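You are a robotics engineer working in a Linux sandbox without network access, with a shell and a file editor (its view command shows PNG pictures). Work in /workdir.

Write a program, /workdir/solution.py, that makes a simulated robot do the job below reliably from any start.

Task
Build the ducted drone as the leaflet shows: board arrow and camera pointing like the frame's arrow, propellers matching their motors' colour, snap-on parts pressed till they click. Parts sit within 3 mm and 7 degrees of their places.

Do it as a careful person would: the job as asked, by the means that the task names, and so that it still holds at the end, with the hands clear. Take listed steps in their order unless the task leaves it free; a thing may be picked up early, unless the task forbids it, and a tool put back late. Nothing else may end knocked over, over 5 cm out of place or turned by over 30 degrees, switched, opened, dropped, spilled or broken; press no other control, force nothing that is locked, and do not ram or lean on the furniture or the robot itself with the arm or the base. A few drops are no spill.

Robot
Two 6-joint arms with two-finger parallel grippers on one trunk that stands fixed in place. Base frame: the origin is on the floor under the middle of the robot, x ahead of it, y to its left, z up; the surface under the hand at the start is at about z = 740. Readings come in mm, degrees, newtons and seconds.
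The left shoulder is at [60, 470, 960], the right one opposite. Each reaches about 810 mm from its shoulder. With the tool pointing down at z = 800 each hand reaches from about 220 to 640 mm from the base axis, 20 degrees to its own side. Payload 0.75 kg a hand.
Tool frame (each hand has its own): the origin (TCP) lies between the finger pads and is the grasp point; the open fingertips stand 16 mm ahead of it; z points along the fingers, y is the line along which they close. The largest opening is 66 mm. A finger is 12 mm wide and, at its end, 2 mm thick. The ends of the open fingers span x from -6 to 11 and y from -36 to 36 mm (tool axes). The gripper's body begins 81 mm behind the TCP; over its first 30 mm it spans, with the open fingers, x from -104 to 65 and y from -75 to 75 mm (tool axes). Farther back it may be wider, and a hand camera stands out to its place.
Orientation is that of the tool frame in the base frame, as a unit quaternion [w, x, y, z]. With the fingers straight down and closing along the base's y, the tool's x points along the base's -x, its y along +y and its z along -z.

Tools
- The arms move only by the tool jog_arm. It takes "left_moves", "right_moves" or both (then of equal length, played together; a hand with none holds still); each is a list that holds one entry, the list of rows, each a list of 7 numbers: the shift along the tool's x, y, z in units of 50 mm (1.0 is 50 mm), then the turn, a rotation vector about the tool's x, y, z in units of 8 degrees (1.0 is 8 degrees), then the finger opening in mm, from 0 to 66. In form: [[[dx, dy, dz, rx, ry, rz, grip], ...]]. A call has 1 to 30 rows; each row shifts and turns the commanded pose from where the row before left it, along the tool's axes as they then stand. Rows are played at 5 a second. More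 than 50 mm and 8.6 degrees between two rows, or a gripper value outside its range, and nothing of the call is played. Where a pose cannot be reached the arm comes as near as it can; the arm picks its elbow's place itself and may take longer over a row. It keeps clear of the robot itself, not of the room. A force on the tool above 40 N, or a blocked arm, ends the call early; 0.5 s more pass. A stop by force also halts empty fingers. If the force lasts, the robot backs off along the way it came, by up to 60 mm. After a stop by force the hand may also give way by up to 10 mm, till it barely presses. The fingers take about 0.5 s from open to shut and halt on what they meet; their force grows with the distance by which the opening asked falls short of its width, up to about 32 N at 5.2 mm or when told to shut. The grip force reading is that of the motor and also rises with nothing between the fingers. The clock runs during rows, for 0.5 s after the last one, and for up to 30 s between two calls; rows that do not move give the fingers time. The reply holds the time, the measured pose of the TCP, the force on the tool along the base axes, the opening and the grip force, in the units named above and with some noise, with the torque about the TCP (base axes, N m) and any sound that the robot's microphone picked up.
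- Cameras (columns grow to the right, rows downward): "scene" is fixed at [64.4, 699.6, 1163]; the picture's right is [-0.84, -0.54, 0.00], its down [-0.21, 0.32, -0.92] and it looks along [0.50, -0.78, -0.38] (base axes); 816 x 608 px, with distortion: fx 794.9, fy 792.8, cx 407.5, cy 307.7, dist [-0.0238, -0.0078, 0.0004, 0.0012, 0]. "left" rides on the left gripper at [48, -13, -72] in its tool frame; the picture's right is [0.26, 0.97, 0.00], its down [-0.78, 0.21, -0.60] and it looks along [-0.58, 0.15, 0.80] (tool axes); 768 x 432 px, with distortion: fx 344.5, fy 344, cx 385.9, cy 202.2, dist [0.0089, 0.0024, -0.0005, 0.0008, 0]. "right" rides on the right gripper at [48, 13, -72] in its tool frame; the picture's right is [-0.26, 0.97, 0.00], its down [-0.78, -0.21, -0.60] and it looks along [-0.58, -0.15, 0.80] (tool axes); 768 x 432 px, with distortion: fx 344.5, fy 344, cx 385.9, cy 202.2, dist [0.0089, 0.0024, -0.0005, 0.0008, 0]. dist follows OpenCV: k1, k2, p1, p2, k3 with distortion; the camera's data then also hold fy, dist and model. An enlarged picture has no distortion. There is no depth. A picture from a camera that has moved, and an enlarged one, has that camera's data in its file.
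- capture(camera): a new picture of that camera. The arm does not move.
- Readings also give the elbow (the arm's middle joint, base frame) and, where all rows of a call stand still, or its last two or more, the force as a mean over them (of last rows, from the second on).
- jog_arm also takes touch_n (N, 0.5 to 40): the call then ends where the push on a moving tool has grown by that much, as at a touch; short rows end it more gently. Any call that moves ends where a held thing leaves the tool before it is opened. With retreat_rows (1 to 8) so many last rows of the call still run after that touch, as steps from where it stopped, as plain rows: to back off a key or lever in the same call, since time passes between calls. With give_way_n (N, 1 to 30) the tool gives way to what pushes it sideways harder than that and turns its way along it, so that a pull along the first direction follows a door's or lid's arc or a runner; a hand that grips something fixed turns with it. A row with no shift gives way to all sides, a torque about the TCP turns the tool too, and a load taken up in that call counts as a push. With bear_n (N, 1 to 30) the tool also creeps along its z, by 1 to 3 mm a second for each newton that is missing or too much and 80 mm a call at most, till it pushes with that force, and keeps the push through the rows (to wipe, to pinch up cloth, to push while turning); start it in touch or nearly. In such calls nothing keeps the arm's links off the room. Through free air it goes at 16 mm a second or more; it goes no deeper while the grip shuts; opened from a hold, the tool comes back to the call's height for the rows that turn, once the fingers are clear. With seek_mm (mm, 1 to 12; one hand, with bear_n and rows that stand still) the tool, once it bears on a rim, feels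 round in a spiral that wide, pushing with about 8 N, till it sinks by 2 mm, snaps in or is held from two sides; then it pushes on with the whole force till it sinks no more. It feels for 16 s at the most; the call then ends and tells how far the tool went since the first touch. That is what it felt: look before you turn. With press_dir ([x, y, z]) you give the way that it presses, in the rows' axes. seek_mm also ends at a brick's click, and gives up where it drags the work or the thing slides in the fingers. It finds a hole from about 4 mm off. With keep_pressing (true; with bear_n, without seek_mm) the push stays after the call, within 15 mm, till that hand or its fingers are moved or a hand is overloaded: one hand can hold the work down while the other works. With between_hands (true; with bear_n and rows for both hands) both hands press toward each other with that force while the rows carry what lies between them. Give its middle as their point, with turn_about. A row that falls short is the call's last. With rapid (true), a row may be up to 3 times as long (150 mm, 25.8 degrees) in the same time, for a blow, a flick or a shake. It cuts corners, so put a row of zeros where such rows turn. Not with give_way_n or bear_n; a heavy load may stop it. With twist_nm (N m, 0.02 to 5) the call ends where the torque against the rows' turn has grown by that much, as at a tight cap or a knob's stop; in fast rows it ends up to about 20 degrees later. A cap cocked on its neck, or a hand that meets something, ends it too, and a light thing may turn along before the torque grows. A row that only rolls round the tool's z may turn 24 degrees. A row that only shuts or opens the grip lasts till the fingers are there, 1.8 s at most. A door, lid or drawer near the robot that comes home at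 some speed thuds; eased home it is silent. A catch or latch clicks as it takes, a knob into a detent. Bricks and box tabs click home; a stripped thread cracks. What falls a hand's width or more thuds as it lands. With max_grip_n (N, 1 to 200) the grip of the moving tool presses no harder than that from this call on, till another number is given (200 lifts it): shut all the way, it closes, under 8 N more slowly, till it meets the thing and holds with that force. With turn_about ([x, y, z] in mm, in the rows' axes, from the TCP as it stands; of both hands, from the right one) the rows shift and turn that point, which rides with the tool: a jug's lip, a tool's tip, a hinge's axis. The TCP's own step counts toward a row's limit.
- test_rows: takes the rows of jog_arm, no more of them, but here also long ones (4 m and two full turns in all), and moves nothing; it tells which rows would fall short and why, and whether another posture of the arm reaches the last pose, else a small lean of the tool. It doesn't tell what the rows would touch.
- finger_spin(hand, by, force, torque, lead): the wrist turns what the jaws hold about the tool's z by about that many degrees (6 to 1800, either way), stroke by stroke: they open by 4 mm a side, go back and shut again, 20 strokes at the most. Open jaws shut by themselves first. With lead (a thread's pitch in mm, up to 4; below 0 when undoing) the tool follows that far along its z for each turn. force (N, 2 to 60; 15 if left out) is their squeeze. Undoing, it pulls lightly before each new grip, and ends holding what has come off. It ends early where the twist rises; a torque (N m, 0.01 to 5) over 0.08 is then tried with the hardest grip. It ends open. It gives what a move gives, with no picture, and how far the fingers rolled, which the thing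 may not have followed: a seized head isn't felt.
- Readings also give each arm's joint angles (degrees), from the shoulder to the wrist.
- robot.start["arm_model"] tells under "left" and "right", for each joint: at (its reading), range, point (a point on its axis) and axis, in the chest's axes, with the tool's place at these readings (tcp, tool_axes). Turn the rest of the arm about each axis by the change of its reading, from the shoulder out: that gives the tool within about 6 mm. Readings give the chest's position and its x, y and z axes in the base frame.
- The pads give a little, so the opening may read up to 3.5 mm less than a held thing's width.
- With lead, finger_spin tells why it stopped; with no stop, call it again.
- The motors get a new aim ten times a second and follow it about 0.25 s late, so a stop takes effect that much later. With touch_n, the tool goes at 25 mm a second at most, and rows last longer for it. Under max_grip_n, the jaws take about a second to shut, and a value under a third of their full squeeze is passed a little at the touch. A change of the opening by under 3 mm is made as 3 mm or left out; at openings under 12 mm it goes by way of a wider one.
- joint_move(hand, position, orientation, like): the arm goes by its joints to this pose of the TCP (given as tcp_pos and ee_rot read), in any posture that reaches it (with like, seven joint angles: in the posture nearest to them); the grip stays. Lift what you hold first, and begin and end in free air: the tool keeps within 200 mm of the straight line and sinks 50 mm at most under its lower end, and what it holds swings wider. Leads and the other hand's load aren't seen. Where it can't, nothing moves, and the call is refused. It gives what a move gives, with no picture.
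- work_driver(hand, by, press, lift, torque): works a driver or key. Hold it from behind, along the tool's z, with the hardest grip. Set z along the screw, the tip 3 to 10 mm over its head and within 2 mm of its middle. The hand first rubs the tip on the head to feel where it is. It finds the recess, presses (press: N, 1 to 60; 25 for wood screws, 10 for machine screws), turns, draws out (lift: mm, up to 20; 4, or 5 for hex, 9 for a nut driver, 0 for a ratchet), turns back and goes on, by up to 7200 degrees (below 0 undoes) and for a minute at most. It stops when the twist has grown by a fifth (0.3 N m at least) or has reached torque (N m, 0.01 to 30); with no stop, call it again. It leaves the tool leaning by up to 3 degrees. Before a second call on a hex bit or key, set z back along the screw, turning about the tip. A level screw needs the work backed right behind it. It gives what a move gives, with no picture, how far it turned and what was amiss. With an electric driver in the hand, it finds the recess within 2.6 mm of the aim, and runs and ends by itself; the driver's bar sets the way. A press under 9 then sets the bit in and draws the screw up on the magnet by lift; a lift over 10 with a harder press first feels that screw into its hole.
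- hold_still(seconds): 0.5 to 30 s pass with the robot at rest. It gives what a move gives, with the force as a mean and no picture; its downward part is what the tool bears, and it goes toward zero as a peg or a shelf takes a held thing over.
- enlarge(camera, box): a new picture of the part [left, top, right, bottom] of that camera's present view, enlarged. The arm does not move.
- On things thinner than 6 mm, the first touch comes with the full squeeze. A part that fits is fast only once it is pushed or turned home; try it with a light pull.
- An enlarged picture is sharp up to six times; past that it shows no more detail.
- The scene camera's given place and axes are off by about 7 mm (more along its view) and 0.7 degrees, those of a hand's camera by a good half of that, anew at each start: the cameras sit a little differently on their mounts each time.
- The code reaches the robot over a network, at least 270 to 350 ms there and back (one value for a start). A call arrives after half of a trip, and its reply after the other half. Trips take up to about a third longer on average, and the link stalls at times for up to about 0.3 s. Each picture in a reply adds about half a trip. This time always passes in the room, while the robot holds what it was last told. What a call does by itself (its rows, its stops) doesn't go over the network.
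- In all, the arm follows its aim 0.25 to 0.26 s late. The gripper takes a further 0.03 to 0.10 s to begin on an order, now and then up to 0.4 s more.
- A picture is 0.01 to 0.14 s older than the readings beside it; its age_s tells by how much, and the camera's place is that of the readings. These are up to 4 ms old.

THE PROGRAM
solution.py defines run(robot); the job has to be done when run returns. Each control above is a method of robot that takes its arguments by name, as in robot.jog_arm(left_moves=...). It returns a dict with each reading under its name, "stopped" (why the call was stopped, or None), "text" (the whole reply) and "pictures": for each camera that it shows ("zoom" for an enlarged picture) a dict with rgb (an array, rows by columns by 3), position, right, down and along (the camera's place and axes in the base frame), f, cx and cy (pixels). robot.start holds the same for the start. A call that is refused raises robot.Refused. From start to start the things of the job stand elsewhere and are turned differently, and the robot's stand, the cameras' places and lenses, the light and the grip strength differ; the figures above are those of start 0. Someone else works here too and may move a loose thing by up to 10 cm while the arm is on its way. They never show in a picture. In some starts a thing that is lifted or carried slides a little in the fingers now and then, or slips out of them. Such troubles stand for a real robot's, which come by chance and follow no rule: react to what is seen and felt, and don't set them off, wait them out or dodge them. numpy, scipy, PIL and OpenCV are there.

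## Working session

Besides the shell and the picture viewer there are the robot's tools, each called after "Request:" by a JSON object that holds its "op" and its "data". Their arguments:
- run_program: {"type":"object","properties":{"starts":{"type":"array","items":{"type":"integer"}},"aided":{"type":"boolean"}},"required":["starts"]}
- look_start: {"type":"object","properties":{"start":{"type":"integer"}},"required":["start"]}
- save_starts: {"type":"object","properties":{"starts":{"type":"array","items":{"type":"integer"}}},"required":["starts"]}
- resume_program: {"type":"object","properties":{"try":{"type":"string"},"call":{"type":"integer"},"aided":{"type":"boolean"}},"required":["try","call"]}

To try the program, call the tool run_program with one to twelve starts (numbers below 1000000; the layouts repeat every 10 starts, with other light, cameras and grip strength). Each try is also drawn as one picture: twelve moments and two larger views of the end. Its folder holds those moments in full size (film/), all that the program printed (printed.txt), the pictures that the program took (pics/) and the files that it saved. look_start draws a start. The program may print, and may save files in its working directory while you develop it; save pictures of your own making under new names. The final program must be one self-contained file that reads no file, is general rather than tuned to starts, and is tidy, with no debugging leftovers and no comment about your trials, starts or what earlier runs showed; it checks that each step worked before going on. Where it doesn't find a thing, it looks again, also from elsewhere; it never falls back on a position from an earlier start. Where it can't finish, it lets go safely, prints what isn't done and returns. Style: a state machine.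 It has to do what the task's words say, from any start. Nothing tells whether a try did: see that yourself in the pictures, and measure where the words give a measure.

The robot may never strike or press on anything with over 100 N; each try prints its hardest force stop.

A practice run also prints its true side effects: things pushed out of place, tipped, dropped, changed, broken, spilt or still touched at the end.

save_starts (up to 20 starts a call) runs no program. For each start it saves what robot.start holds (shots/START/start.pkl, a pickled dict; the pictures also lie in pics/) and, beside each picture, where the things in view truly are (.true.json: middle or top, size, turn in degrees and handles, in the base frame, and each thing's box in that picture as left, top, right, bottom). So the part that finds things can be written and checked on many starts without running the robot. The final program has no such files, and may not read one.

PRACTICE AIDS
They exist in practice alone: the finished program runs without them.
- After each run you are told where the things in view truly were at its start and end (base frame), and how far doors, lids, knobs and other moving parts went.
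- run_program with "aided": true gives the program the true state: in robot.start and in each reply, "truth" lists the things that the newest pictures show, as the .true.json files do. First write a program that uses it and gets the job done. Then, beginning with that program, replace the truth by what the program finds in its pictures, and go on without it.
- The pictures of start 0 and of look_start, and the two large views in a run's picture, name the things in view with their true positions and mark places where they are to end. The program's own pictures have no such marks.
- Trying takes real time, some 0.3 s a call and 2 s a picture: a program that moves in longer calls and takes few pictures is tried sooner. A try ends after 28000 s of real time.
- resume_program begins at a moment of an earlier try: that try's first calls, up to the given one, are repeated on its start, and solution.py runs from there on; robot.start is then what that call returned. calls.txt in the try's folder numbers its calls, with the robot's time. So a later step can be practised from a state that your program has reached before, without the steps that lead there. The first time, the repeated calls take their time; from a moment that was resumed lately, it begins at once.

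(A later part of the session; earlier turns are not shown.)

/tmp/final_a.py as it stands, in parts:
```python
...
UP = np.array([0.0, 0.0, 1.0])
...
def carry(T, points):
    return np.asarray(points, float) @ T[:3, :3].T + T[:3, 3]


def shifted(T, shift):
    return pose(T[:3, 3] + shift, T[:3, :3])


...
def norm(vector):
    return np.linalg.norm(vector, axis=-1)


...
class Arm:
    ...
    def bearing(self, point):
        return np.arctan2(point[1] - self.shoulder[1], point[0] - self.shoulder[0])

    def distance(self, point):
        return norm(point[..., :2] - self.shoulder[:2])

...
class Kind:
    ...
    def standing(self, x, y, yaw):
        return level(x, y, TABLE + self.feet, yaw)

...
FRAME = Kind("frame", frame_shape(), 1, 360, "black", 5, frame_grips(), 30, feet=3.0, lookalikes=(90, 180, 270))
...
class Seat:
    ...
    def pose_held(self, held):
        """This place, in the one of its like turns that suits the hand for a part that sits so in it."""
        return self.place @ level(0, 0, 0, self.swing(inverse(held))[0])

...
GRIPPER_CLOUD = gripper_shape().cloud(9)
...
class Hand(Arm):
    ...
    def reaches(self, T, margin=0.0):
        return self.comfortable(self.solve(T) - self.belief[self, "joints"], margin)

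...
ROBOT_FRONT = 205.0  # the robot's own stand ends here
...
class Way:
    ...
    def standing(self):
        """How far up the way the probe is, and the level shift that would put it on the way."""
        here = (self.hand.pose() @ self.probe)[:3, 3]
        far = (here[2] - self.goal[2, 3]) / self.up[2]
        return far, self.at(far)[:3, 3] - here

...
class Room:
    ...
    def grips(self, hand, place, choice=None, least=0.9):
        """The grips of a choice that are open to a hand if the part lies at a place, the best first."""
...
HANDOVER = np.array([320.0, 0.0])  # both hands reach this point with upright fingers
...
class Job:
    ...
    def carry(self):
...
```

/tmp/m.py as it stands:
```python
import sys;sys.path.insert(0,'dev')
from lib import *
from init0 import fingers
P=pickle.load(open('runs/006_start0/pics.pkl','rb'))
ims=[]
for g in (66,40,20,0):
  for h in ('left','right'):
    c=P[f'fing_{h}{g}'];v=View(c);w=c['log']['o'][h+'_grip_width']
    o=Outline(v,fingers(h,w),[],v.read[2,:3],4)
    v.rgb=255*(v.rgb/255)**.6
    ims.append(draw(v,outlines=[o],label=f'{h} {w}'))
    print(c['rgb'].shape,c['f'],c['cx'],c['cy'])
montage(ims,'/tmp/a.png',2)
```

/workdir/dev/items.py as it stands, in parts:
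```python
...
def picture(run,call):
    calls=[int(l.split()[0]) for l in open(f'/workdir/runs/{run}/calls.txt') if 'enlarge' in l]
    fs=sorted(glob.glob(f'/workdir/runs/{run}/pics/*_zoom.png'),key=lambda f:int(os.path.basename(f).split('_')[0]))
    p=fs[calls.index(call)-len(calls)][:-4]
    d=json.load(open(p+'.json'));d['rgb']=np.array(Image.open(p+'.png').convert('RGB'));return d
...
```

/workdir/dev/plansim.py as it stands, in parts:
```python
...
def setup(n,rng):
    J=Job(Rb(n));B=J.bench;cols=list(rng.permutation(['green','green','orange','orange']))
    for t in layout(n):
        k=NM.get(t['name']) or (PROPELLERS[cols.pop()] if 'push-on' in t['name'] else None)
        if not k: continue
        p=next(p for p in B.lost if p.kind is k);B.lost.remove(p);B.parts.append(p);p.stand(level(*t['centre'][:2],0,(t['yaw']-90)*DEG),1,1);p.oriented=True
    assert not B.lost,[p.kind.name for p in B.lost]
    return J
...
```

View /workdir/runs/029_start100/film.png

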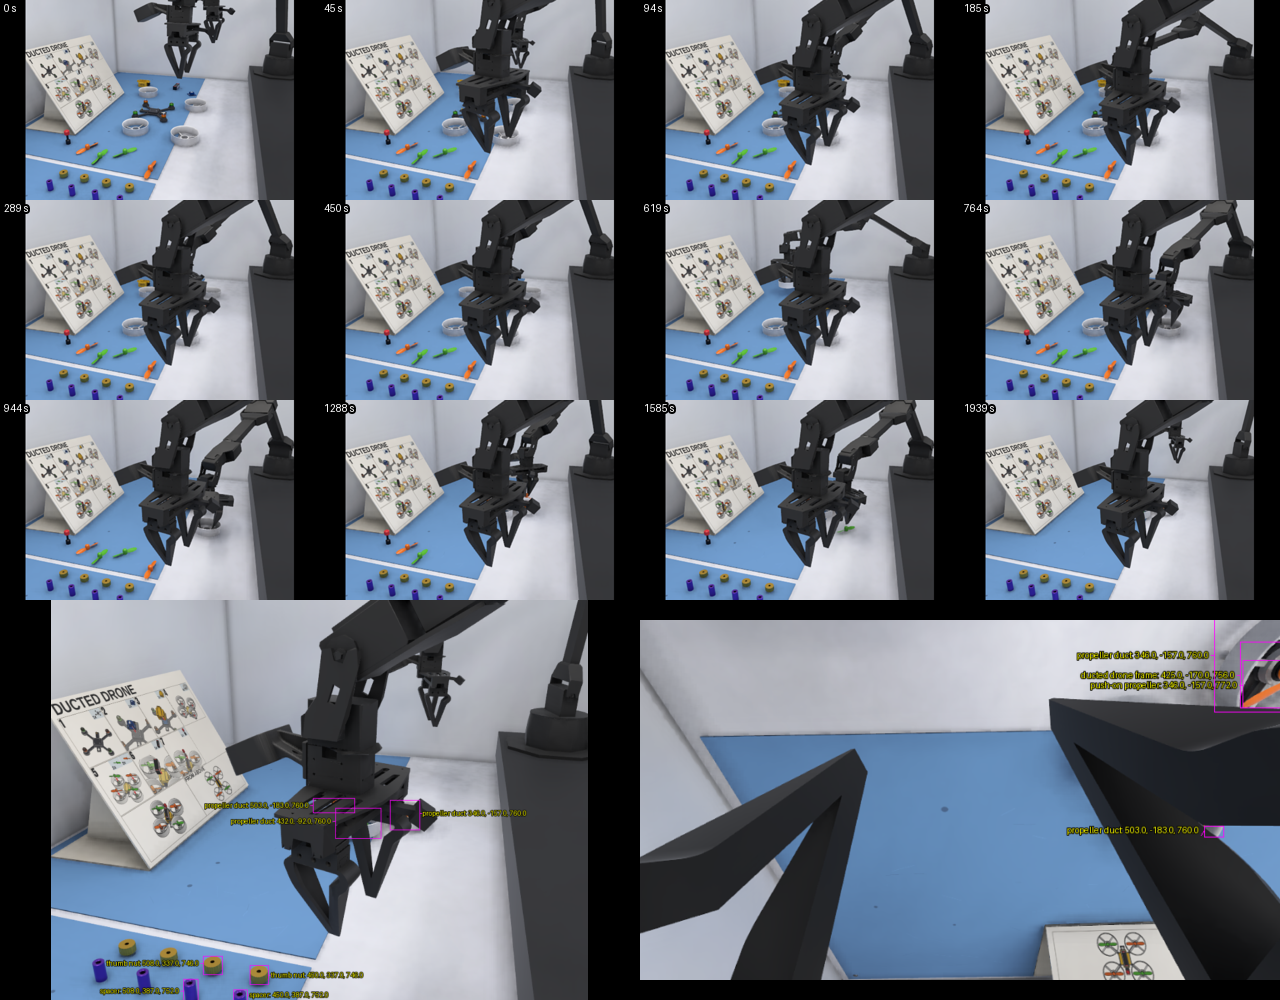

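View /workdir/runs/029_start108/film.png

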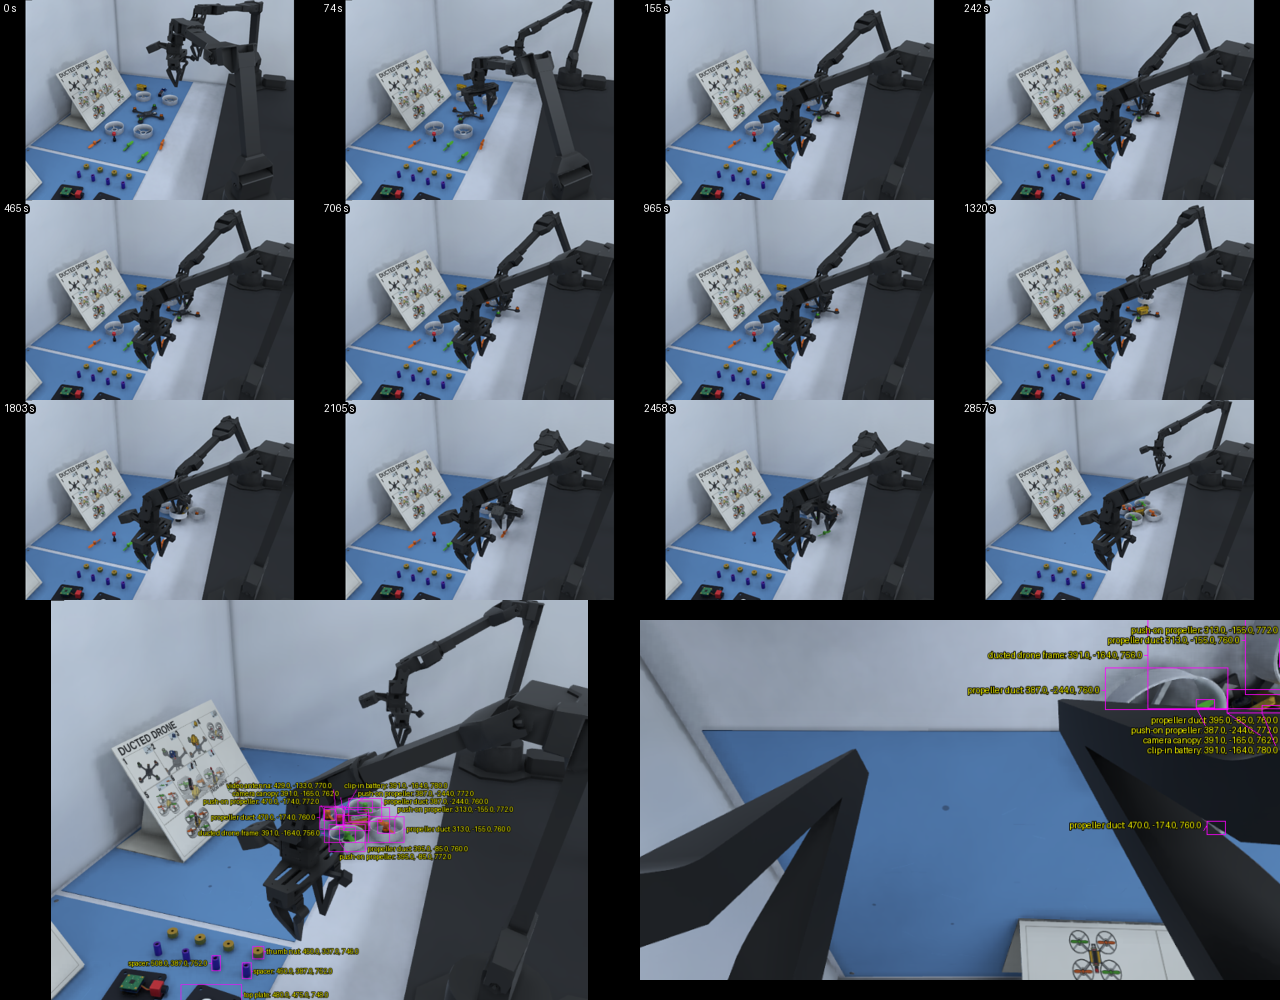

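```bash
cd /workdir; ls runs/029_start108 runs/029_start108/film; ls runs/029_start108/pics | wc -l;  ls runs/029_start108/pics | head -5; head -5 runs/029_start108/calls.txt | cut -c1-300; grep -n -i "stop\|force" runs/029_start108/calls.txt | cut -c1-300 | head; cat runs/029_start108/printed.txt
```

```text
runs/029_start108:
calls.txt
film
film.png
pics
printed.txt
solution.py

runs/029_start108/film:
00_0s.png
01_74s.png
02_155s.png
03_242s.png
04_465s.png
05_706s.png
06_965s.png
07_1320s.png
08_1803s.png
09_2105s.png
10_2458s.png
11_2857s.png
516
000_left.json
000_left.png
000_right.json
000_right.png
000_scene.json
1 2.1 s joint_move
2 4.4 s jog_arm
3 4.9 s enlarge
4 7.5 s jog_arm
5 7.8 s enlarge
The drone is built.
```

```bash
cd /workdir; cat dev/m.py; ls runs/029_start108/pics/*.png | sed -n 1,140p | xargs -n1 basename | tr '\n' ' '; echo; ls runs/029_start100/pics/*.png | tail -14 | xargs -n1 basename | tr '\n' ' '; for s in 100 101 102 103 104 105 106 107 108 109 113 115; do echo $s $(ls runs/029_start$s/pics/*.png | wc -l) $(grep -c enlarge runs/029_start$s/calls.txt); done
```

```text
# m.py out.png cols width files...
import sys,cv2,numpy as np
out,cols,w=sys.argv[1],int(sys.argv[2]),int(sys.argv[3])
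ims=[cv2.imread(f) for f in sys.argv[4:]]
ims=[cv2.resize(i,(w,int(i.shape[0]*w/i.shape[1])),interpolation=cv2.INTER_AREA) for i in ims]
h=max(i.shape[0] for i in ims);rows=(len(ims)+cols-1)//cols
W=np.zeros((h*rows,w*cols,3),np.uint8)
for k,i in enumerate(ims): W[k//cols*h:k//cols*h+i.shape[0],k%cols*w:k%cols*w+w]=i
cv2.imwrite(out,W)
000_left.png 000_right.png 000_scene.png 003_zoom.png 006_zoom.png 010_zoom.png 012_zoom.png 015_zoom.png 016_zoom.png 017_zoom.png 018_zoom.png 019_zoom.png 020_zoom.png 021_zoom.png 023_zoom.png 024_zoom.png 027_zoom.png 028_zoom.png 029_zoom.png 031_zoom.png 032_zoom.png 033_zoom.png 034_zoom.png 036_zoom.png 039_zoom.png 040_zoom.png 041_zoom.png 042_zoom.png 043_zoom.png 045_zoom.png 046_zoom.png 050_zoom.png 051_zoom.png 052_zoom.png 053_zoom.png 054_zoom.png 055_zoom.png 057_zoom.png 058_zoom.png 059_zoom.png 060_zoom.png 061_zoom.png 062_zoom.png 065_zoom.png 066_zoom.png 067_zoom.png 068_zoom.png 073_zoom.png 074_zoom.png 078_zoom.png 089_zoom.png 1010_zoom.png 1011_zoom.png 1019_zoom.png 1020_zoom.png 1045_zoom.png 1046_zoom.png 1052_zoom.png 1060_zoom.png 1076_zoom.png 1077_zoom.png 1090_zoom.png 1094_zoom.png 109_zoom.png 1101_zoom.png 1127_zoom.png 1128_zoom.png 1141_zoom.png 1142_zoom.png 1169_zoom.png 1170_zoom.png 1175_zoom.png 1182_zoom.png 1200_zoom.png 1201_zoom.png 1216_zoom.png 1221_zoom.png 1231_zoom.png 124_zoom.png 1255_zoom.png 1256_zoom.png 1269_zoom.png 1270_zoom.png 128_zoom.png 1296_zoom.png 1297_zoom.png 1302_zoom.png 1308_zoom.png 1326_zoom.png 1340_zoom.png 1344_zoom.png 1354_zoom.png 135_zoom.png 1377_zoom.png 1378_zoom.png 1385_zoom.png 1386_zoom.png 1407_zoom.png 1408_zoom.png 1412_zoom.png 1418_zoom.png 1436_zoom.png 1449_zoom.png 1453_zoom.png 1461_zoom.png 1487_zoom.png 1488_zoom.png 1497_zoom.png 1498_zoom.png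 1518_zoom.png 1519_zoom.png 1520_zoom.png 1524_zoom.png 1530_zoom.png 1549_zoom.png 155_zoom.png 1562_zoom.png 1566_zoom.png 1576_zoom.png 1600_zoom.png 1601_zoom.png 1615_zoom.png 1616_zoom.png 1638_zoom.png 1639_zoom.png 1640_zoom.png 1644_zoom.png 1650_zoom.png 1674_zoom.png 1687_zoom.png 1692_zoom.png 1700_zoom.png 171_zoom.png 1726_zoom.png 1727_zoom.png 1741_zoom.png 1742_zoom.png 175_zoom.png 1764_zoom.png 1765_zoom.png 
890_zoom.png 905_zoom.png 909_zoom.png 911_zoom.png 934_zoom.png 936_zoom.png 946_zoom.png 947_zoom.png 948_zoom.png 968_zoom.png 969_zoom.png 973_zoom.png 979_zoom.png 998_zoom.png 100 207 204
101 217 214
102 218 215
103 213 210
104 234 231
105 253 250
106 240 237
107 209 206
108 258 255
109 279 276
113 223 220
115 252 249
```

```bash
cd /workdir; cat > dev/sheet.py <<'E'
# sheet.py out run first last cols width [step]: the pictures of a try between two calls, numbered
import sys,glob,os,cv2,numpy as np
out,run,a,b,cols,w=sys.argv[1],sys.argv[2],*map(int,sys.argv[3:7]);st=int(sys.argv[7]) if len(sys.argv)>7 else 1
fs=sorted(glob.glob(f'runs/{run}/pics/*_zoom.png'),key=lambda f:int(os.path.basename(f).split('_')[0]))
fs=[f for f in fs if a<=int(os.path.basename(f).split('_')[0])<=b][::st]
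h=w*9//16;W=np.zeros((h*((len(fs)+cols-1)//cols),w*cols,3),np.uint8)
for k,f in enumerate(fs):
    i=cv2.resize(cv2.imread(f),(w,h),interpolation=cv2.INTER_AREA)
    cv2.putText(i,os.path.basename(f).split('_')[0],(3,16),0,0.55,(0,0,255),2)
    W[k//cols*h:k//cols*h+h,k%cols*w:k%cols*w+w]=i
cv2.imwrite(out,W);print(len(fs))
E
python3 dev/sheet.py /tmp/a.png 029_start108 73 900 7 250; python3 dev/sheet.py /tmp/b.png 029_start109 73 700 8 220 2; sed -n '89p;128p;175p;400p;600p;800p' runs/029_start108/calls.txt
```

```text
83
50
89 133.4 s jog_arm
128 191.2 s enlarge
175 262.3 s jog_arm
400 594.1 s jog_arm
600 889.5 s jog_arm
800 1185.0 s jog_arm
```

View /tmp/a.png

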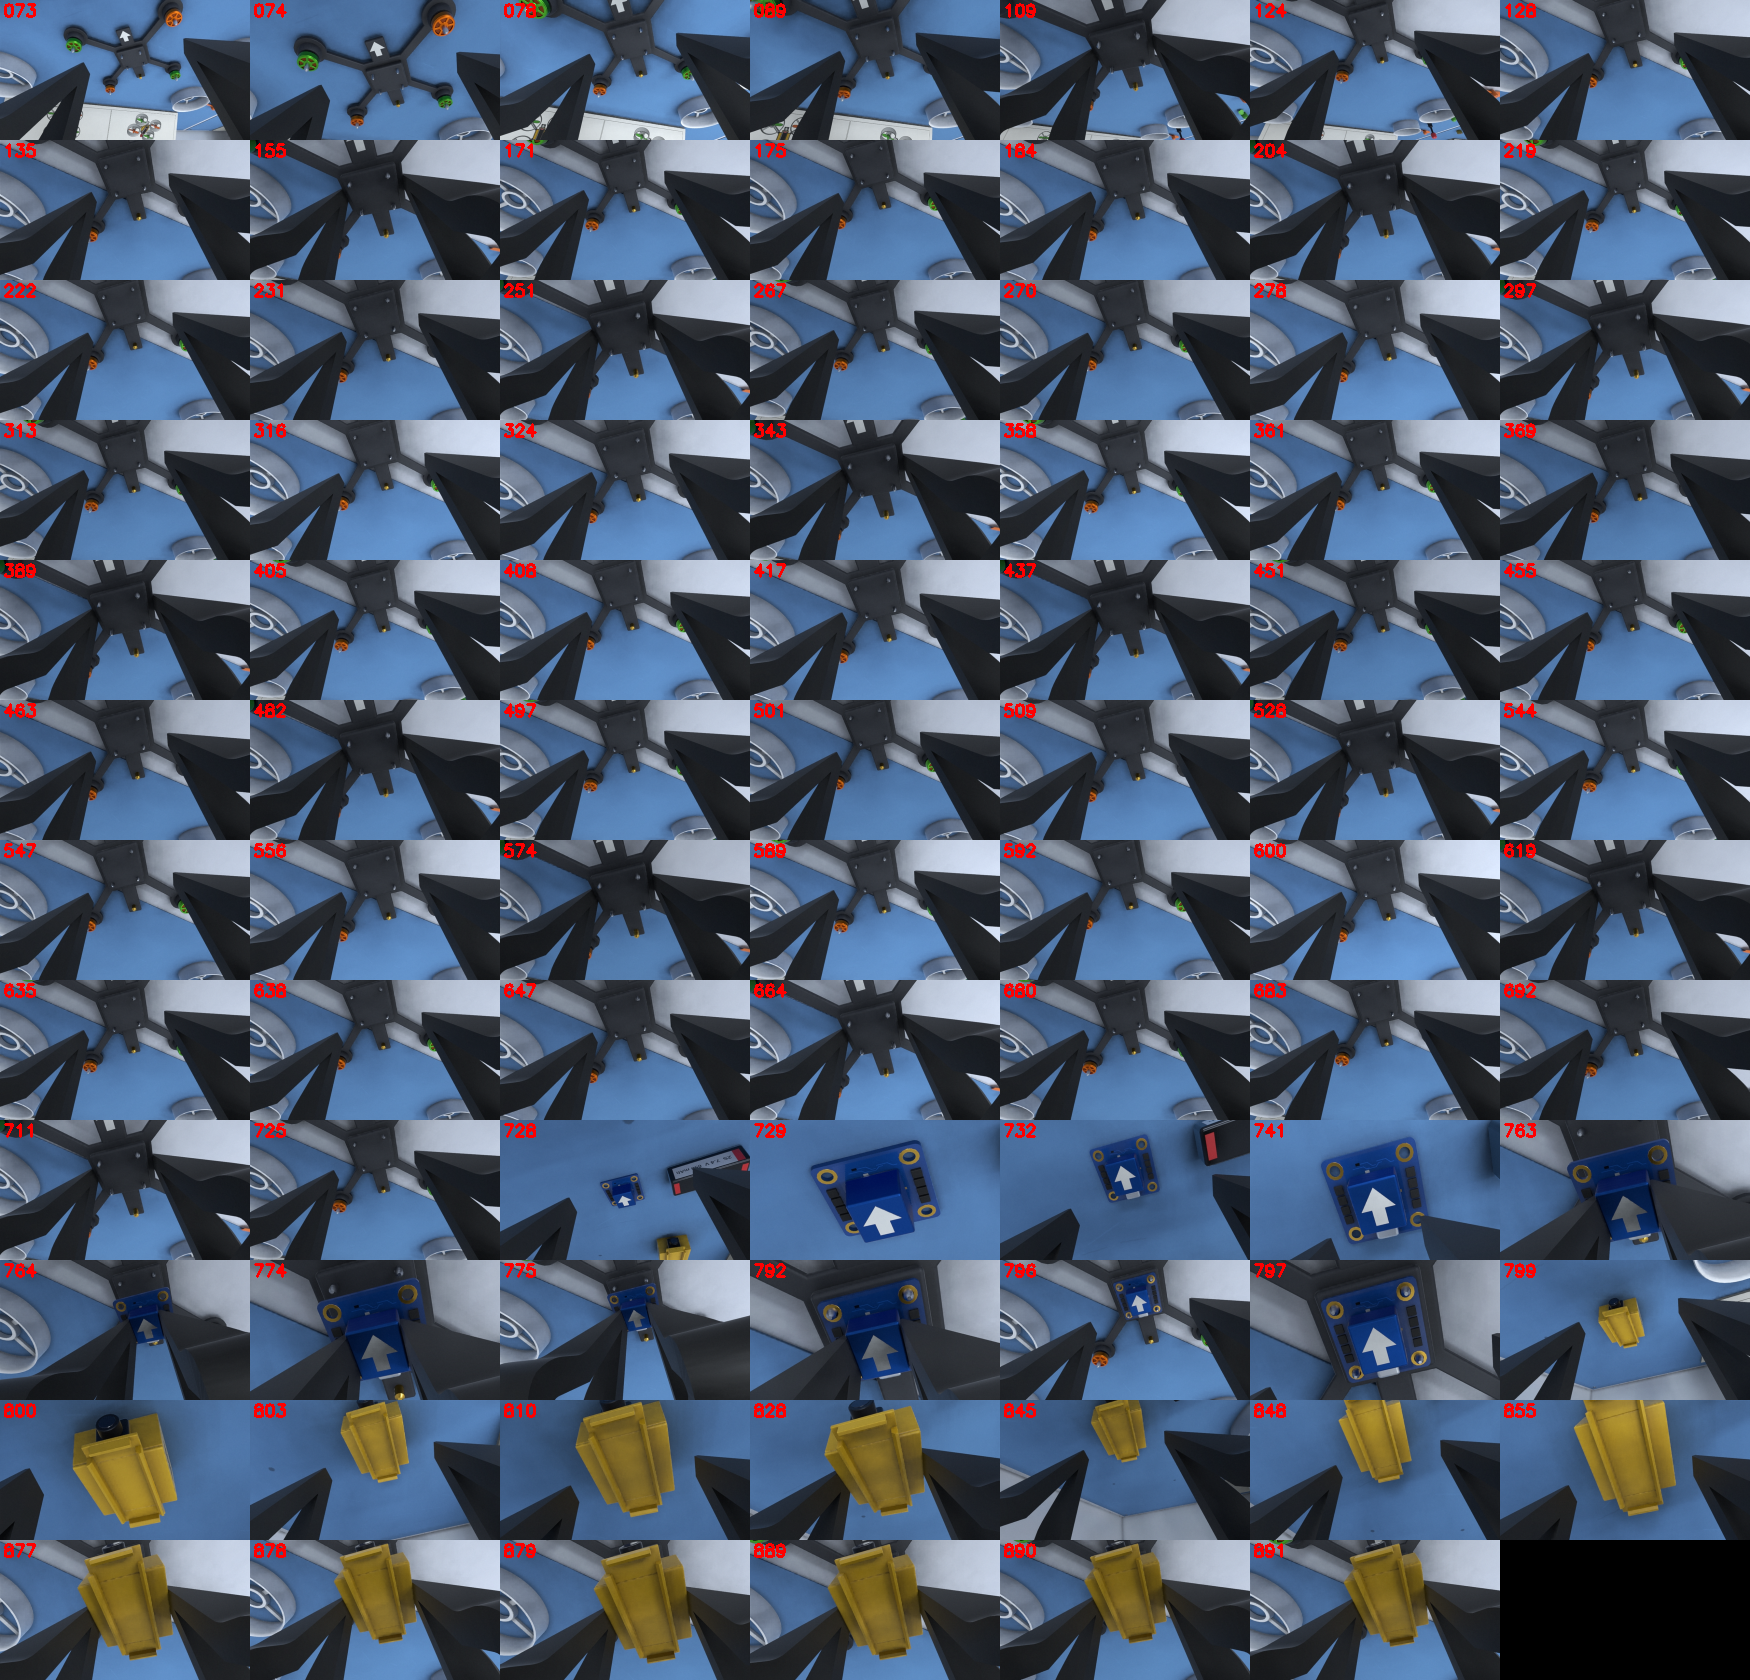

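View /tmp/b.png

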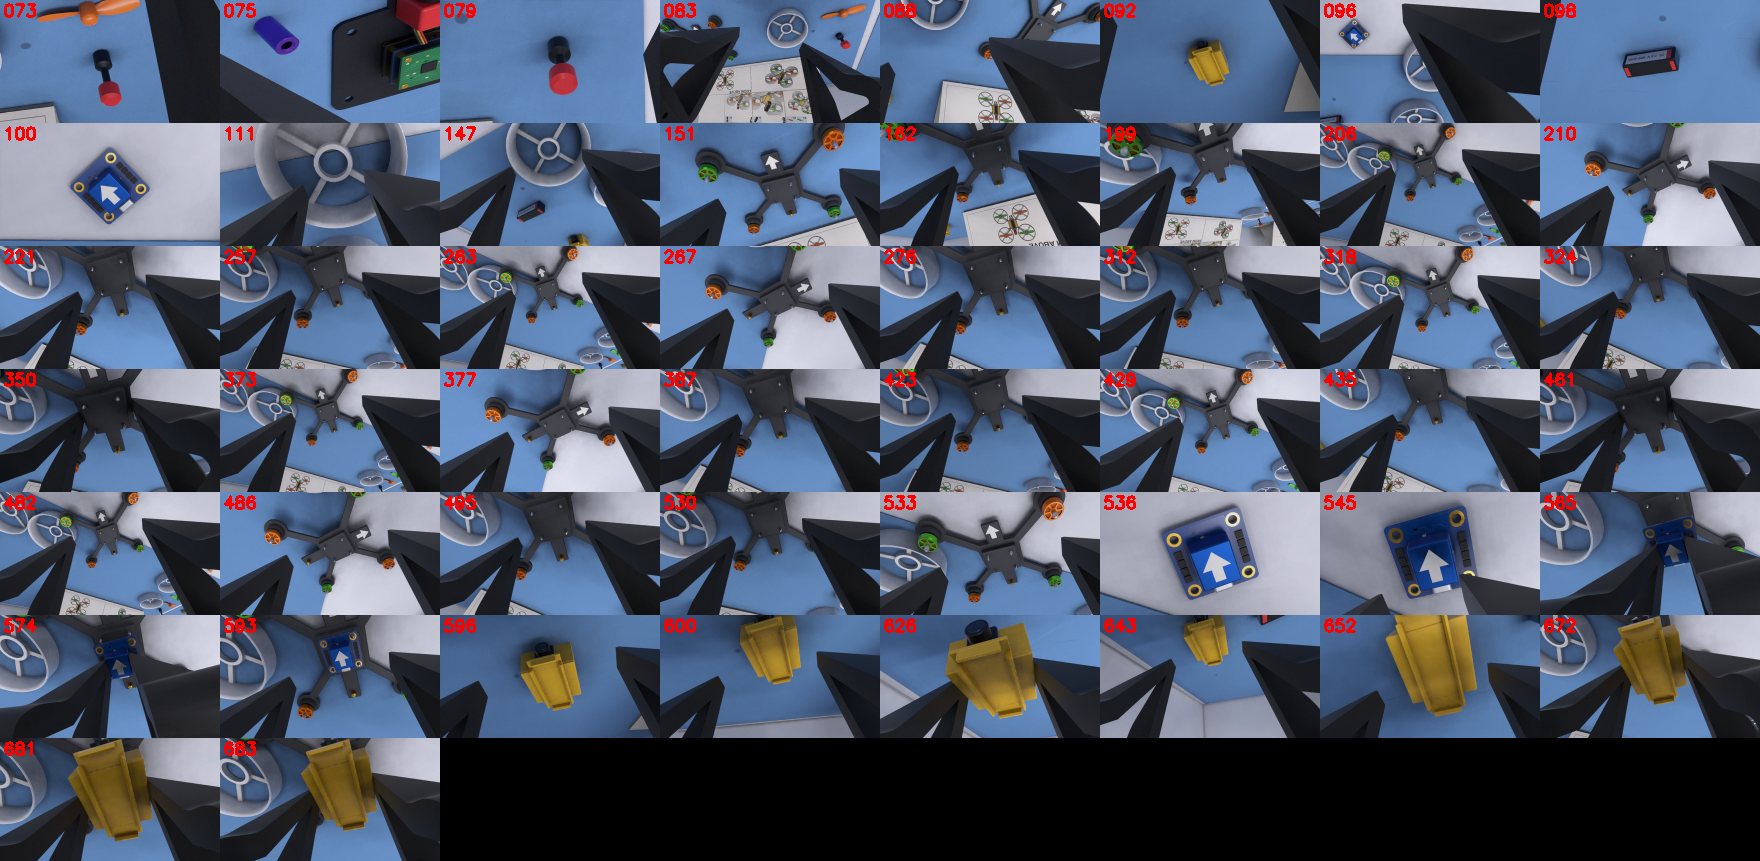

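```bash
cd /workdir; sed -n 1,60p dev/plansim.py; ls shots | head -30; cat dev/x_log.py | head -120
```

```text
# planner dry run on the true layouts, optionally with parts pushed about
import sys,time;sys.path.insert(0,'/workdir/dev')
from lib import *
class Rb:
    Refused=Trouble
    def __init__(s,n): s.start=pickle.load(open(f'/workdir/shots/{n}/start.pkl','rb'))
NM={'ducted drone frame':FRAME,'flight board':BOARD,'propeller duct':DUCT,'camera canopy':CANOPY,'clip-in battery':BATTERY,'video antenna':ANTENNA}
def layout(n):
    T={}
    for ss in (n,n+10):
        for c in ('scene','left','right'):
            for t in json.load(open(f'/workdir/shots/{ss}/pics/000_{c}.true.json'))['things']: T[(t['name'],round(t['centre'][0]/15),round(t['centre'][1]/15))]=t
    out=[]
    for t in T.values():
        if not any(t['name']==u['name'] and norm(np.subtract(t['centre'],u['centre']))<20 for u in out): out.append(t)
    return out
def setup(n,rng):
    J=Job(Rb(n));B=J.bench;cols=list(rng.permutation(['green','green','orange','orange']))
    for t in layout(n):
        k=NM.get(t['name']) or (PROPELLERS[cols.pop()] if 'push-on' in t['name'] else None)
        if not k: continue
        p=next(p for p in B.lost if p.kind is k);B.lost.remove(p);B.parts.append(p);p.stand(level(*t['centre'][:2],0,(t['yaw']-90)*DEG),1,1);p.oriented=True
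    assert not B.lost,[p.kind.name for p in B.lost]
    return J
def push(J,p,rng):
    for _ in range(50):
        a=rng.uniform(0,7);x=p.place()[:2]+rng.uniform(30,100)*np.array([np.cos(a),np.sin(a)])
        if x[0]>260 and abs(x[1])<520 and min(h.distance(x) for h in (J.left,J.right))<715 and all(norm(o.place()[:2]-x)>o.kind.radius+p.kind.radius+3 for o in J.bench.parts if o is not p):
            p.stand(level(*x,0,yaw_of(p.pose())+rng.uniform(-.5,.5)),1,1);return
def play(n,seed,chance):
    rng=np.random.default_rng(seed);J=setup(n,rng);log=[];slow=0
    for i in range(70):
        t=time.process_time()
        st=J.choose()
        if st.__name__=='give_up':
            s=J.plan.open_seats()[0]
            return f"FAIL placed={bool(J.bench.held_by(J.frame))} next={s.kind.name} "+str([(p.kind.name[:6],*p.place()[:2].round().tolist(),round(min(h.distance(p.place()) for h in (J.left,J.right))),round(yaw_of(p.pose())/DEG)) for p in J.bench.parts if p.kind is s.kind or p is J.frame and not J.bench.held_by(p)])+' '+' '.join(log[-4:])
        slow=max(slow,time.process_time()-t)
        if st.__name__ in('finish','inspect'): return f'ok {len(log)} slow {slow:.1f} '+' '.join(log)
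        e=J.errand
        if rng.random()<chance: push(J,e.part,rng);log.append('*');continue
        log.append(e.hand.side[0]+e.part.kind.name[:2]+('!' if e.seat else f"{norm(e.hand.attitude(e.part.pose()@e.grip.tool)[1])/DEG:.0f}"))
        if e.seat: e.part.attach(J.frame,e.seat.place@level(0,0,0,e.seat.swing(e.grip.tool)[0]),spread(.1,.1));e.seat.part=e.part
        else: e.part.stand(nudged(e.spot,np.r_[rng.normal(0,1.5,2),0,0,0,rng.normal(0,.03)]),1,1)
    return 'FAIL loop '+' '.join(log[-8:])
if __name__=='__main__':
    chance=float(sys.argv[1]);a,b=int(sys.argv[2]),int(sys.argv[3])
    for seed in range(a,b):
        r=play(seed%10,seed,chance)
        if chance==0 or 'FAIL' in r: print(seed,r,flush=True)
0
1
10
11
12
13
14
15
16
17
18
19
2
3
4
5
6
7
8
9
# ---- development logging (not part of the final program)
import pickle, time, traceback, sys, os
np.set_printoptions(precision=2, suppress=True, linewidth=200)
_U=np.array([1,1,1,DEG,DEG,DEG]); _LOG=dict(n=0,calls=0,items=[],truth={},fits=[],moves=[])
DROPS=globals().get('DROPS',{})
_Fit=Fit
class Fit(_Fit):
    def __init__(s,view,members,guess,covariance,others,up,*a,**k):
        _Fit.__init__(s,view,members,guess,covariance,others,up,*a,**k);s.guess=guess;s.args=(members,covariance,others,up);_LOG['fits'].append(s)
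def _draw(view,fit,label):
    im=np.clip(view.rgb,0,255).astype(np.uint8)[...,::-1].copy()
    if fit is not None and hasattr(fit,'outline'):
        for p,h in zip(fit.outline.pixels,fit.hits): cv2.circle(im,(int(p[0]*8),int(p[1]*8)),6,(0,255,0) if h>.35 else (255,0,255),-1,cv2.LINE_AA,3)
    cv2.putText(im,label,(4,18),0,.6,(0,255,255),2,cv2.LINE_AA);return im
_NAMES={id(k.shape):k.name for k in KINDS}
for _s in (-1,1): _NAMES[id(FINGERS[_s])]=('finger',_s);_NAMES[id(KNUCKLES[_s])]=('knuckle',_s)
_track=Bench.track
def _t(s,hand,view,part,span=0.0,*a,**k):
    _LOG['fits']=[];ok=_track(s,hand,view,part,span,*a,**k);fs=_LOG['fits'];_LOG['n']+=1;n=_LOG['n']
    f=max(fs,key=lambda f:f.quality,default=None);where='hand' if part.holder is hand else 'table' if part.holder is None else 'on'
    lab=f"{n} c{_LOG['calls']} {hand.side[0]} {part.kind.name} {where} {'ok' if ok else 'FAIL'} "+'/'.join(f'{g.quality:.2f}' for g in fs)
    if f is not None:
        st=gap(f.pose,f.guess);R=hand.camera()[:3,:3];C=R@f.covariance[:3,:3]@R.T
        print(f"  [{lab}] n={f.count} span={span} step",R@st[:3],R@st[3:]/DEG,'sd',np.sqrt(np.diag(C)),f"m={st@np.linalg.solve(f.args[1],st):.0f}",*(('held',gap(part.local(),_JOB.errand.grip.held)/_U) if where=='hand' else ()))
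        _LOG['items'].append(dict(n=n,call=view.call,gains=hand.gains,kind=part.kind.name,where=where,ok=ok,pose=f.pose,guess=f.guess,cov=f.args[1],up=f.args[3],q=f.quality,count=f.count,side=hand.side,
            members=[(_NAMES.get(id(a)),T) for a,T in f.args[0]],others=[(_NAMES.get(id(a)),T) for a,T in f.args[2]]))
    else: print(f"  [{lab}]")
    cv2.imwrite(f'v{n:03d}.jpg',_draw(view,f,lab),[cv2.IMWRITE_JPEG_QUALITY,88]);return ok
Bench.track=_t
_pic=Hand.picture
def _p(s,*a,**k):
    v=_pic(s,*a,**k);v.call=_LOG['calls'];return v
Hand.picture=_p
_scan=scan
_cal=Hand.calibrate
def _c(s):
    _LOG['fits']=[];r=_cal(s);fs=_LOG['fits'];n=len(fs)//4
    print('  CAL',s.side,r,sorted({f'{b.quality:.1f}/{a.quality:.1f}/{a.pose[2,3]:.0f}' for a,b in zip(fs[2:3*n:3],fs[3*n:])})[::-1][:4],s.belief[s,'mount']/_U);return r
Hand.calibrate=_c
def _near(part,T):
    c=carry(T,part.kind.middle);key=part.kind.name.split()[-1]
    ts=[t for t in _LOG['truth'].values() if key in t['name'] and (key=='duct' or 'duct' not in t['name'].split())]
    t=min(ts,key=lambda t:norm(c-t['centre']),default=None)
    return f"at {c.round()} lean {lean_of(T)/DEG:.0f}"+(f" | truth {t['centre']} tilt {t['tilt']}" if t else '')
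_try=Bench.try_pose
def _tp(s,hand,view,part,*a):
    _LOG['fits']=[];r=_try(s,hand,view,part,*a);_LOG.setdefault('trials',[]).append((r[0],r[1],_LOG['fits'][-1],view));return r
Bench.try_pose=_tp
def _report(name):
    g=getattr(Bench,name)
    def f(s,hand,part,x):
        _LOG['trials']=[];t0=time.process_time();_save(_JOB,f"state_{_LOG['calls']}_{name}.pkl");pickle.dump(x,open(f"arg_{_LOG['calls']}_{name}.pkl",'wb'));r=g(s,hand,part,x)
        for view in dict.fromkeys(t[3] for t in _LOG['trials']):
            ts=sorted([t for t in _LOG['trials'] if t[3] is view],key=lambda t:-t[0]);_LOG['n']+=1;q,T,fit,_=ts[0]
            lab=f"{_LOG['n']} c{view.call} {name} {part.kind.name} "+' '.join(f'{t[0]:.2f}/{lean_of(t[1])/DEG:.0f}' for t in ts[:5])
            print(f"  HUNT [{lab}]",_near(part,T),f'cpu {time.process_time()-t0:.0f}');cv2.imwrite(f"v{_LOG['n']:03d}.jpg",_draw(view,fit,lab),[cv2.IMWRITE_JPEG_QUALITY,88])
        if name=='confirm': print('  areas',_LOG.get('areas'))
        if name=='confirm': print('  HUNT ->',_near(part,part.pose()) if part in s.parts else 'rejected')
        return r
    setattr(Bench,name,f)
_report('suspect');_report('confirm')
_mp=Bench.mispainted
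def _m(s,hand,view,part,poses):
    r=_mp(s,hand,view,part,poses);_LOG['areas']=[f'{a:.2f}/{lean_of(T)/DEG:.0f}' for a,T in zip((r-r.min())/500,poses)];return r
Bench.mispainted=_m
_or=Bench.orient
def _o(s,hand,part):
    _or(s,hand,part);print('   votes',part.kind.name,_LOG['areas'],part.oriented)
Bench.orient=_o
_take=Seat.take
def _tk(s,part,frame):
    if s.part is None: print('   seated',part.kind.name,s.clicked,np.array(s.miss(inverse(frame.pose())@part.pose())))
    _take(s,part,frame)
Seat.take=_tk
_ex=Bench.examine
def _e(s,*a):
    _LOG['ex']=True;r=_ex(s,*a);_LOG['ex']=False;return r
Bench.examine=_e
_glide=Way.glide
def _g(w,height,**k):
    c=_LOG['calls'];tr=[];st=w.standing
    def s2():
        far,a=st();b=turn(-w.hand.bearing(w.goal[:3,3])*UP)@a;tr.append(f"{far:.1f}({b[0]:.1f},{b[1]:.1f})");return far,a
    w.standing=s2;r=_glide(w,height,**k)
    print(f"   glide to {height:.1f} c{c}:",' '.join(tr),'ang',gap(w.goal,w.hand.pose()@w.probe)[3:]/DEG);return r
Way.glide=_g
_bear=Arm.bear
def _b(s,force,probe):
    a=s.read;r=_bear(s,force,probe);Rm=turn(-UP*s.bearing(a[:3,3]))
    print(f"   bear c{_LOG['calls']} moved",Rm@gap(s.read,a)[:3],'F',Rm@np.array(s.reply.get(s.side+'_mean force') or s.reply[s.side+'_force']),s.width,s.sounds);return r
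Arm.bear=_b
def _reg():
    R={k:v for k,v in globals().items() if isinstance(v,type) and v.__module__==Job.__module__}
    for k in KINDS:
        R[k.name]=k
        for i,g in enumerate(k.grips): R[f'{k.name}/{i}']=g
    return R
def _save(job,path):
    ids={id(v):k for k,v in _reg().items()}
    class P(pickle.Pickler):
        def persistent_id(s,o): return 'robot' if isinstance(o,_R) else 'array' if isinstance(o,np.ndarray) and o.size>200000 else ids.get(id(o))
    P(open(path,'wb')).dump(job)
def _load(path,robot):
    R=dict(_reg(),robot=robot,array=None)
    class U(pickle.Unpickler):
        def persistent_load(s,k): return R[k]
        def find_class(s,m,n): return getattr(robot,'Refused',Trouble) if n.endswith('Refused') else globals()[n] if n in globals() and not m.startswith(('numpy','scipy')) else pickle.Unpickler.find_class(s,m,n)
    return U(open(path,'rb')).load()
class _R:
    def __init__(s,r): s.r=r;s.start=r.start;s.Refused=r.Refused
    def __getattr__(s,n):
        def f(**k):
            key=next((a for a in k if a.endswith('_moves')),None);left=_LOG.get('drop')
            if key and left is not None and _LOG['state'] in('carry','align','put_away') and k[key][0][0][6]==0:
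                rows=k[key][0];_LOG['drop']-=sum(norm(r[:3])*50 for r in rows)
                if _LOG['drop']<0:
                    i=int(np.searchsorted(np.cumsum([norm(r[:3])*50 for r in rows]),left));w=min(_JOB.active.width+9,66);_LOG['drop']=None
                    up=_JOB.active.read[2,:3]*_RNG.uniform(*globals().get('LIFT',(0,0)))/150;tw=_RNG.normal(0,globals().get('TWIST',0),2)/24
                    rows=rows[:i]+[[*up.tolist(),*tw.clip(-.7,.7).tolist(),0,0]]*3+[r[:6]+[w] for r in (rows[i:i+2]+[[0]*7]*3)[:4]]
                    s.r.jog_arm(**{key:[rows[-30:]]});o=dict(s.r.jog_arm(**{key:[[[0]*7]*3]}));_LOG['calls']+=2;o['stopped']='INJECTED: the held thing left the tool'
```

```bash
cd /workdir; python3 dev/sheet.py /tmp/a.png 029_start109 100 230 4 440; cat > /tmp/site.py <<'E'
import sys;sys.path.insert(0,'/workdir/dev')
from plansim import *
J=setup(8,np.random.default_rng(0));P=J.plan;R=J.right
for y in range(-135,-260,-10):
    row=''
    for x in range(370,491,10):
        s=np.array([x,y],float);T=FRAME.standing(x,y,R.bearing(s)+np.pi)
        tools=[T@seat.pose_held(seat.grips[0].held)@seat.grips[0].tool for seat in P.seats]
        fr=min(carry(t,GRIPPER_CLOUD)[:,0].min() for t in tools)-ROBOT_FRONT
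        m=max([m for m in (-9,0,0.6,1,1.5,2,3) if all(R.reaches(shifted(t,z*UP),m) for t in tools for z in (0,60))],default=-99)
        ok=R.distance(s)<478 and norm(s-HANDOVER)>190
        row+=f"{'*' if ok else ' '}{fr:4.0f}/{m:<4}"
    print(y,row)
E
python3 /tmp/site.py
```

```text
17
-135     9/3      20/3      30/3      40/3      50/3      60/3      69/3      79/3      89/3      99/3     109/2     118/0     128/-9  
-145    10/3      20/3      30/3      40/3      50/3      59/3      69/3      79/3      89/3      99/3     108/2     118/1.5   128/-9  
-155    10/3      20/3      30/3      40/3      49/3      59/3      69/3      79/3      89/3      98/3     108/3     118/2     128/1   
-165    10/3      20/3      30/3      39/3      49/3   *  59/3      69/3      78/3      88/3      98/3     108/3     118/3     128/2   
-175    10/3      20/3      29/3   *  39/3   *  49/3   *  59/3   *  68/3      78/3      88/3      98/3     108/3     118/3     128/3   
-185 *  10/3   *  19/3   *  29/3   *  39/3   *  49/3   *  58/3   *  68/3   *  78/3      88/3      98/3     108/3     118/3     128/3   
-195 *   9/3   *  19/3   *  29/3   *  39/3   *  48/3   *  58/3   *  68/3   *  78/3   *  88/3      98/3     108/3     118/3     128/3   
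-205 *   9/3   *  19/3   *  28/3   *  38/3   *  48/3   *  58/3   *  68/3   *  78/3   *  88/3      98/3     108/3     118/3     128/3   
-215 *   9/3   *  18/3   *  28/3   *  38/3   *  48/3   *  58/3   *  68/3   *  78/3   *  88/3   *  98/3     108/3     118/3     128/3   
-225 *   8/3   *  18/3   *  28/3   *  38/3   *  48/3   *  58/3   *  68/3   *  78/3   *  88/3   *  98/3   * 108/3     119/3     129/3   
-235 *   8/3   *  18/3   *  28/3   *  38/3   *  48/3   *  58/3   *  68/3   *  78/3   *  88/3   *  99/3   * 109/3     119/3     129/3   
-245 *   8/3   *  18/3   *  28/3   *  38/3   *  48/3   *  58/3   *  68/3   *  78/3   *  89/3   *  99/3   * 109/3   * 119/3     129/3   
-255 *   8/3   *  18/3   *  28/3   *  38/3   *  48/3   *  58/3   *  69/3   *  79/3   *  89/3   *  99/3   * 109/3   * 119/3     130/3   
```

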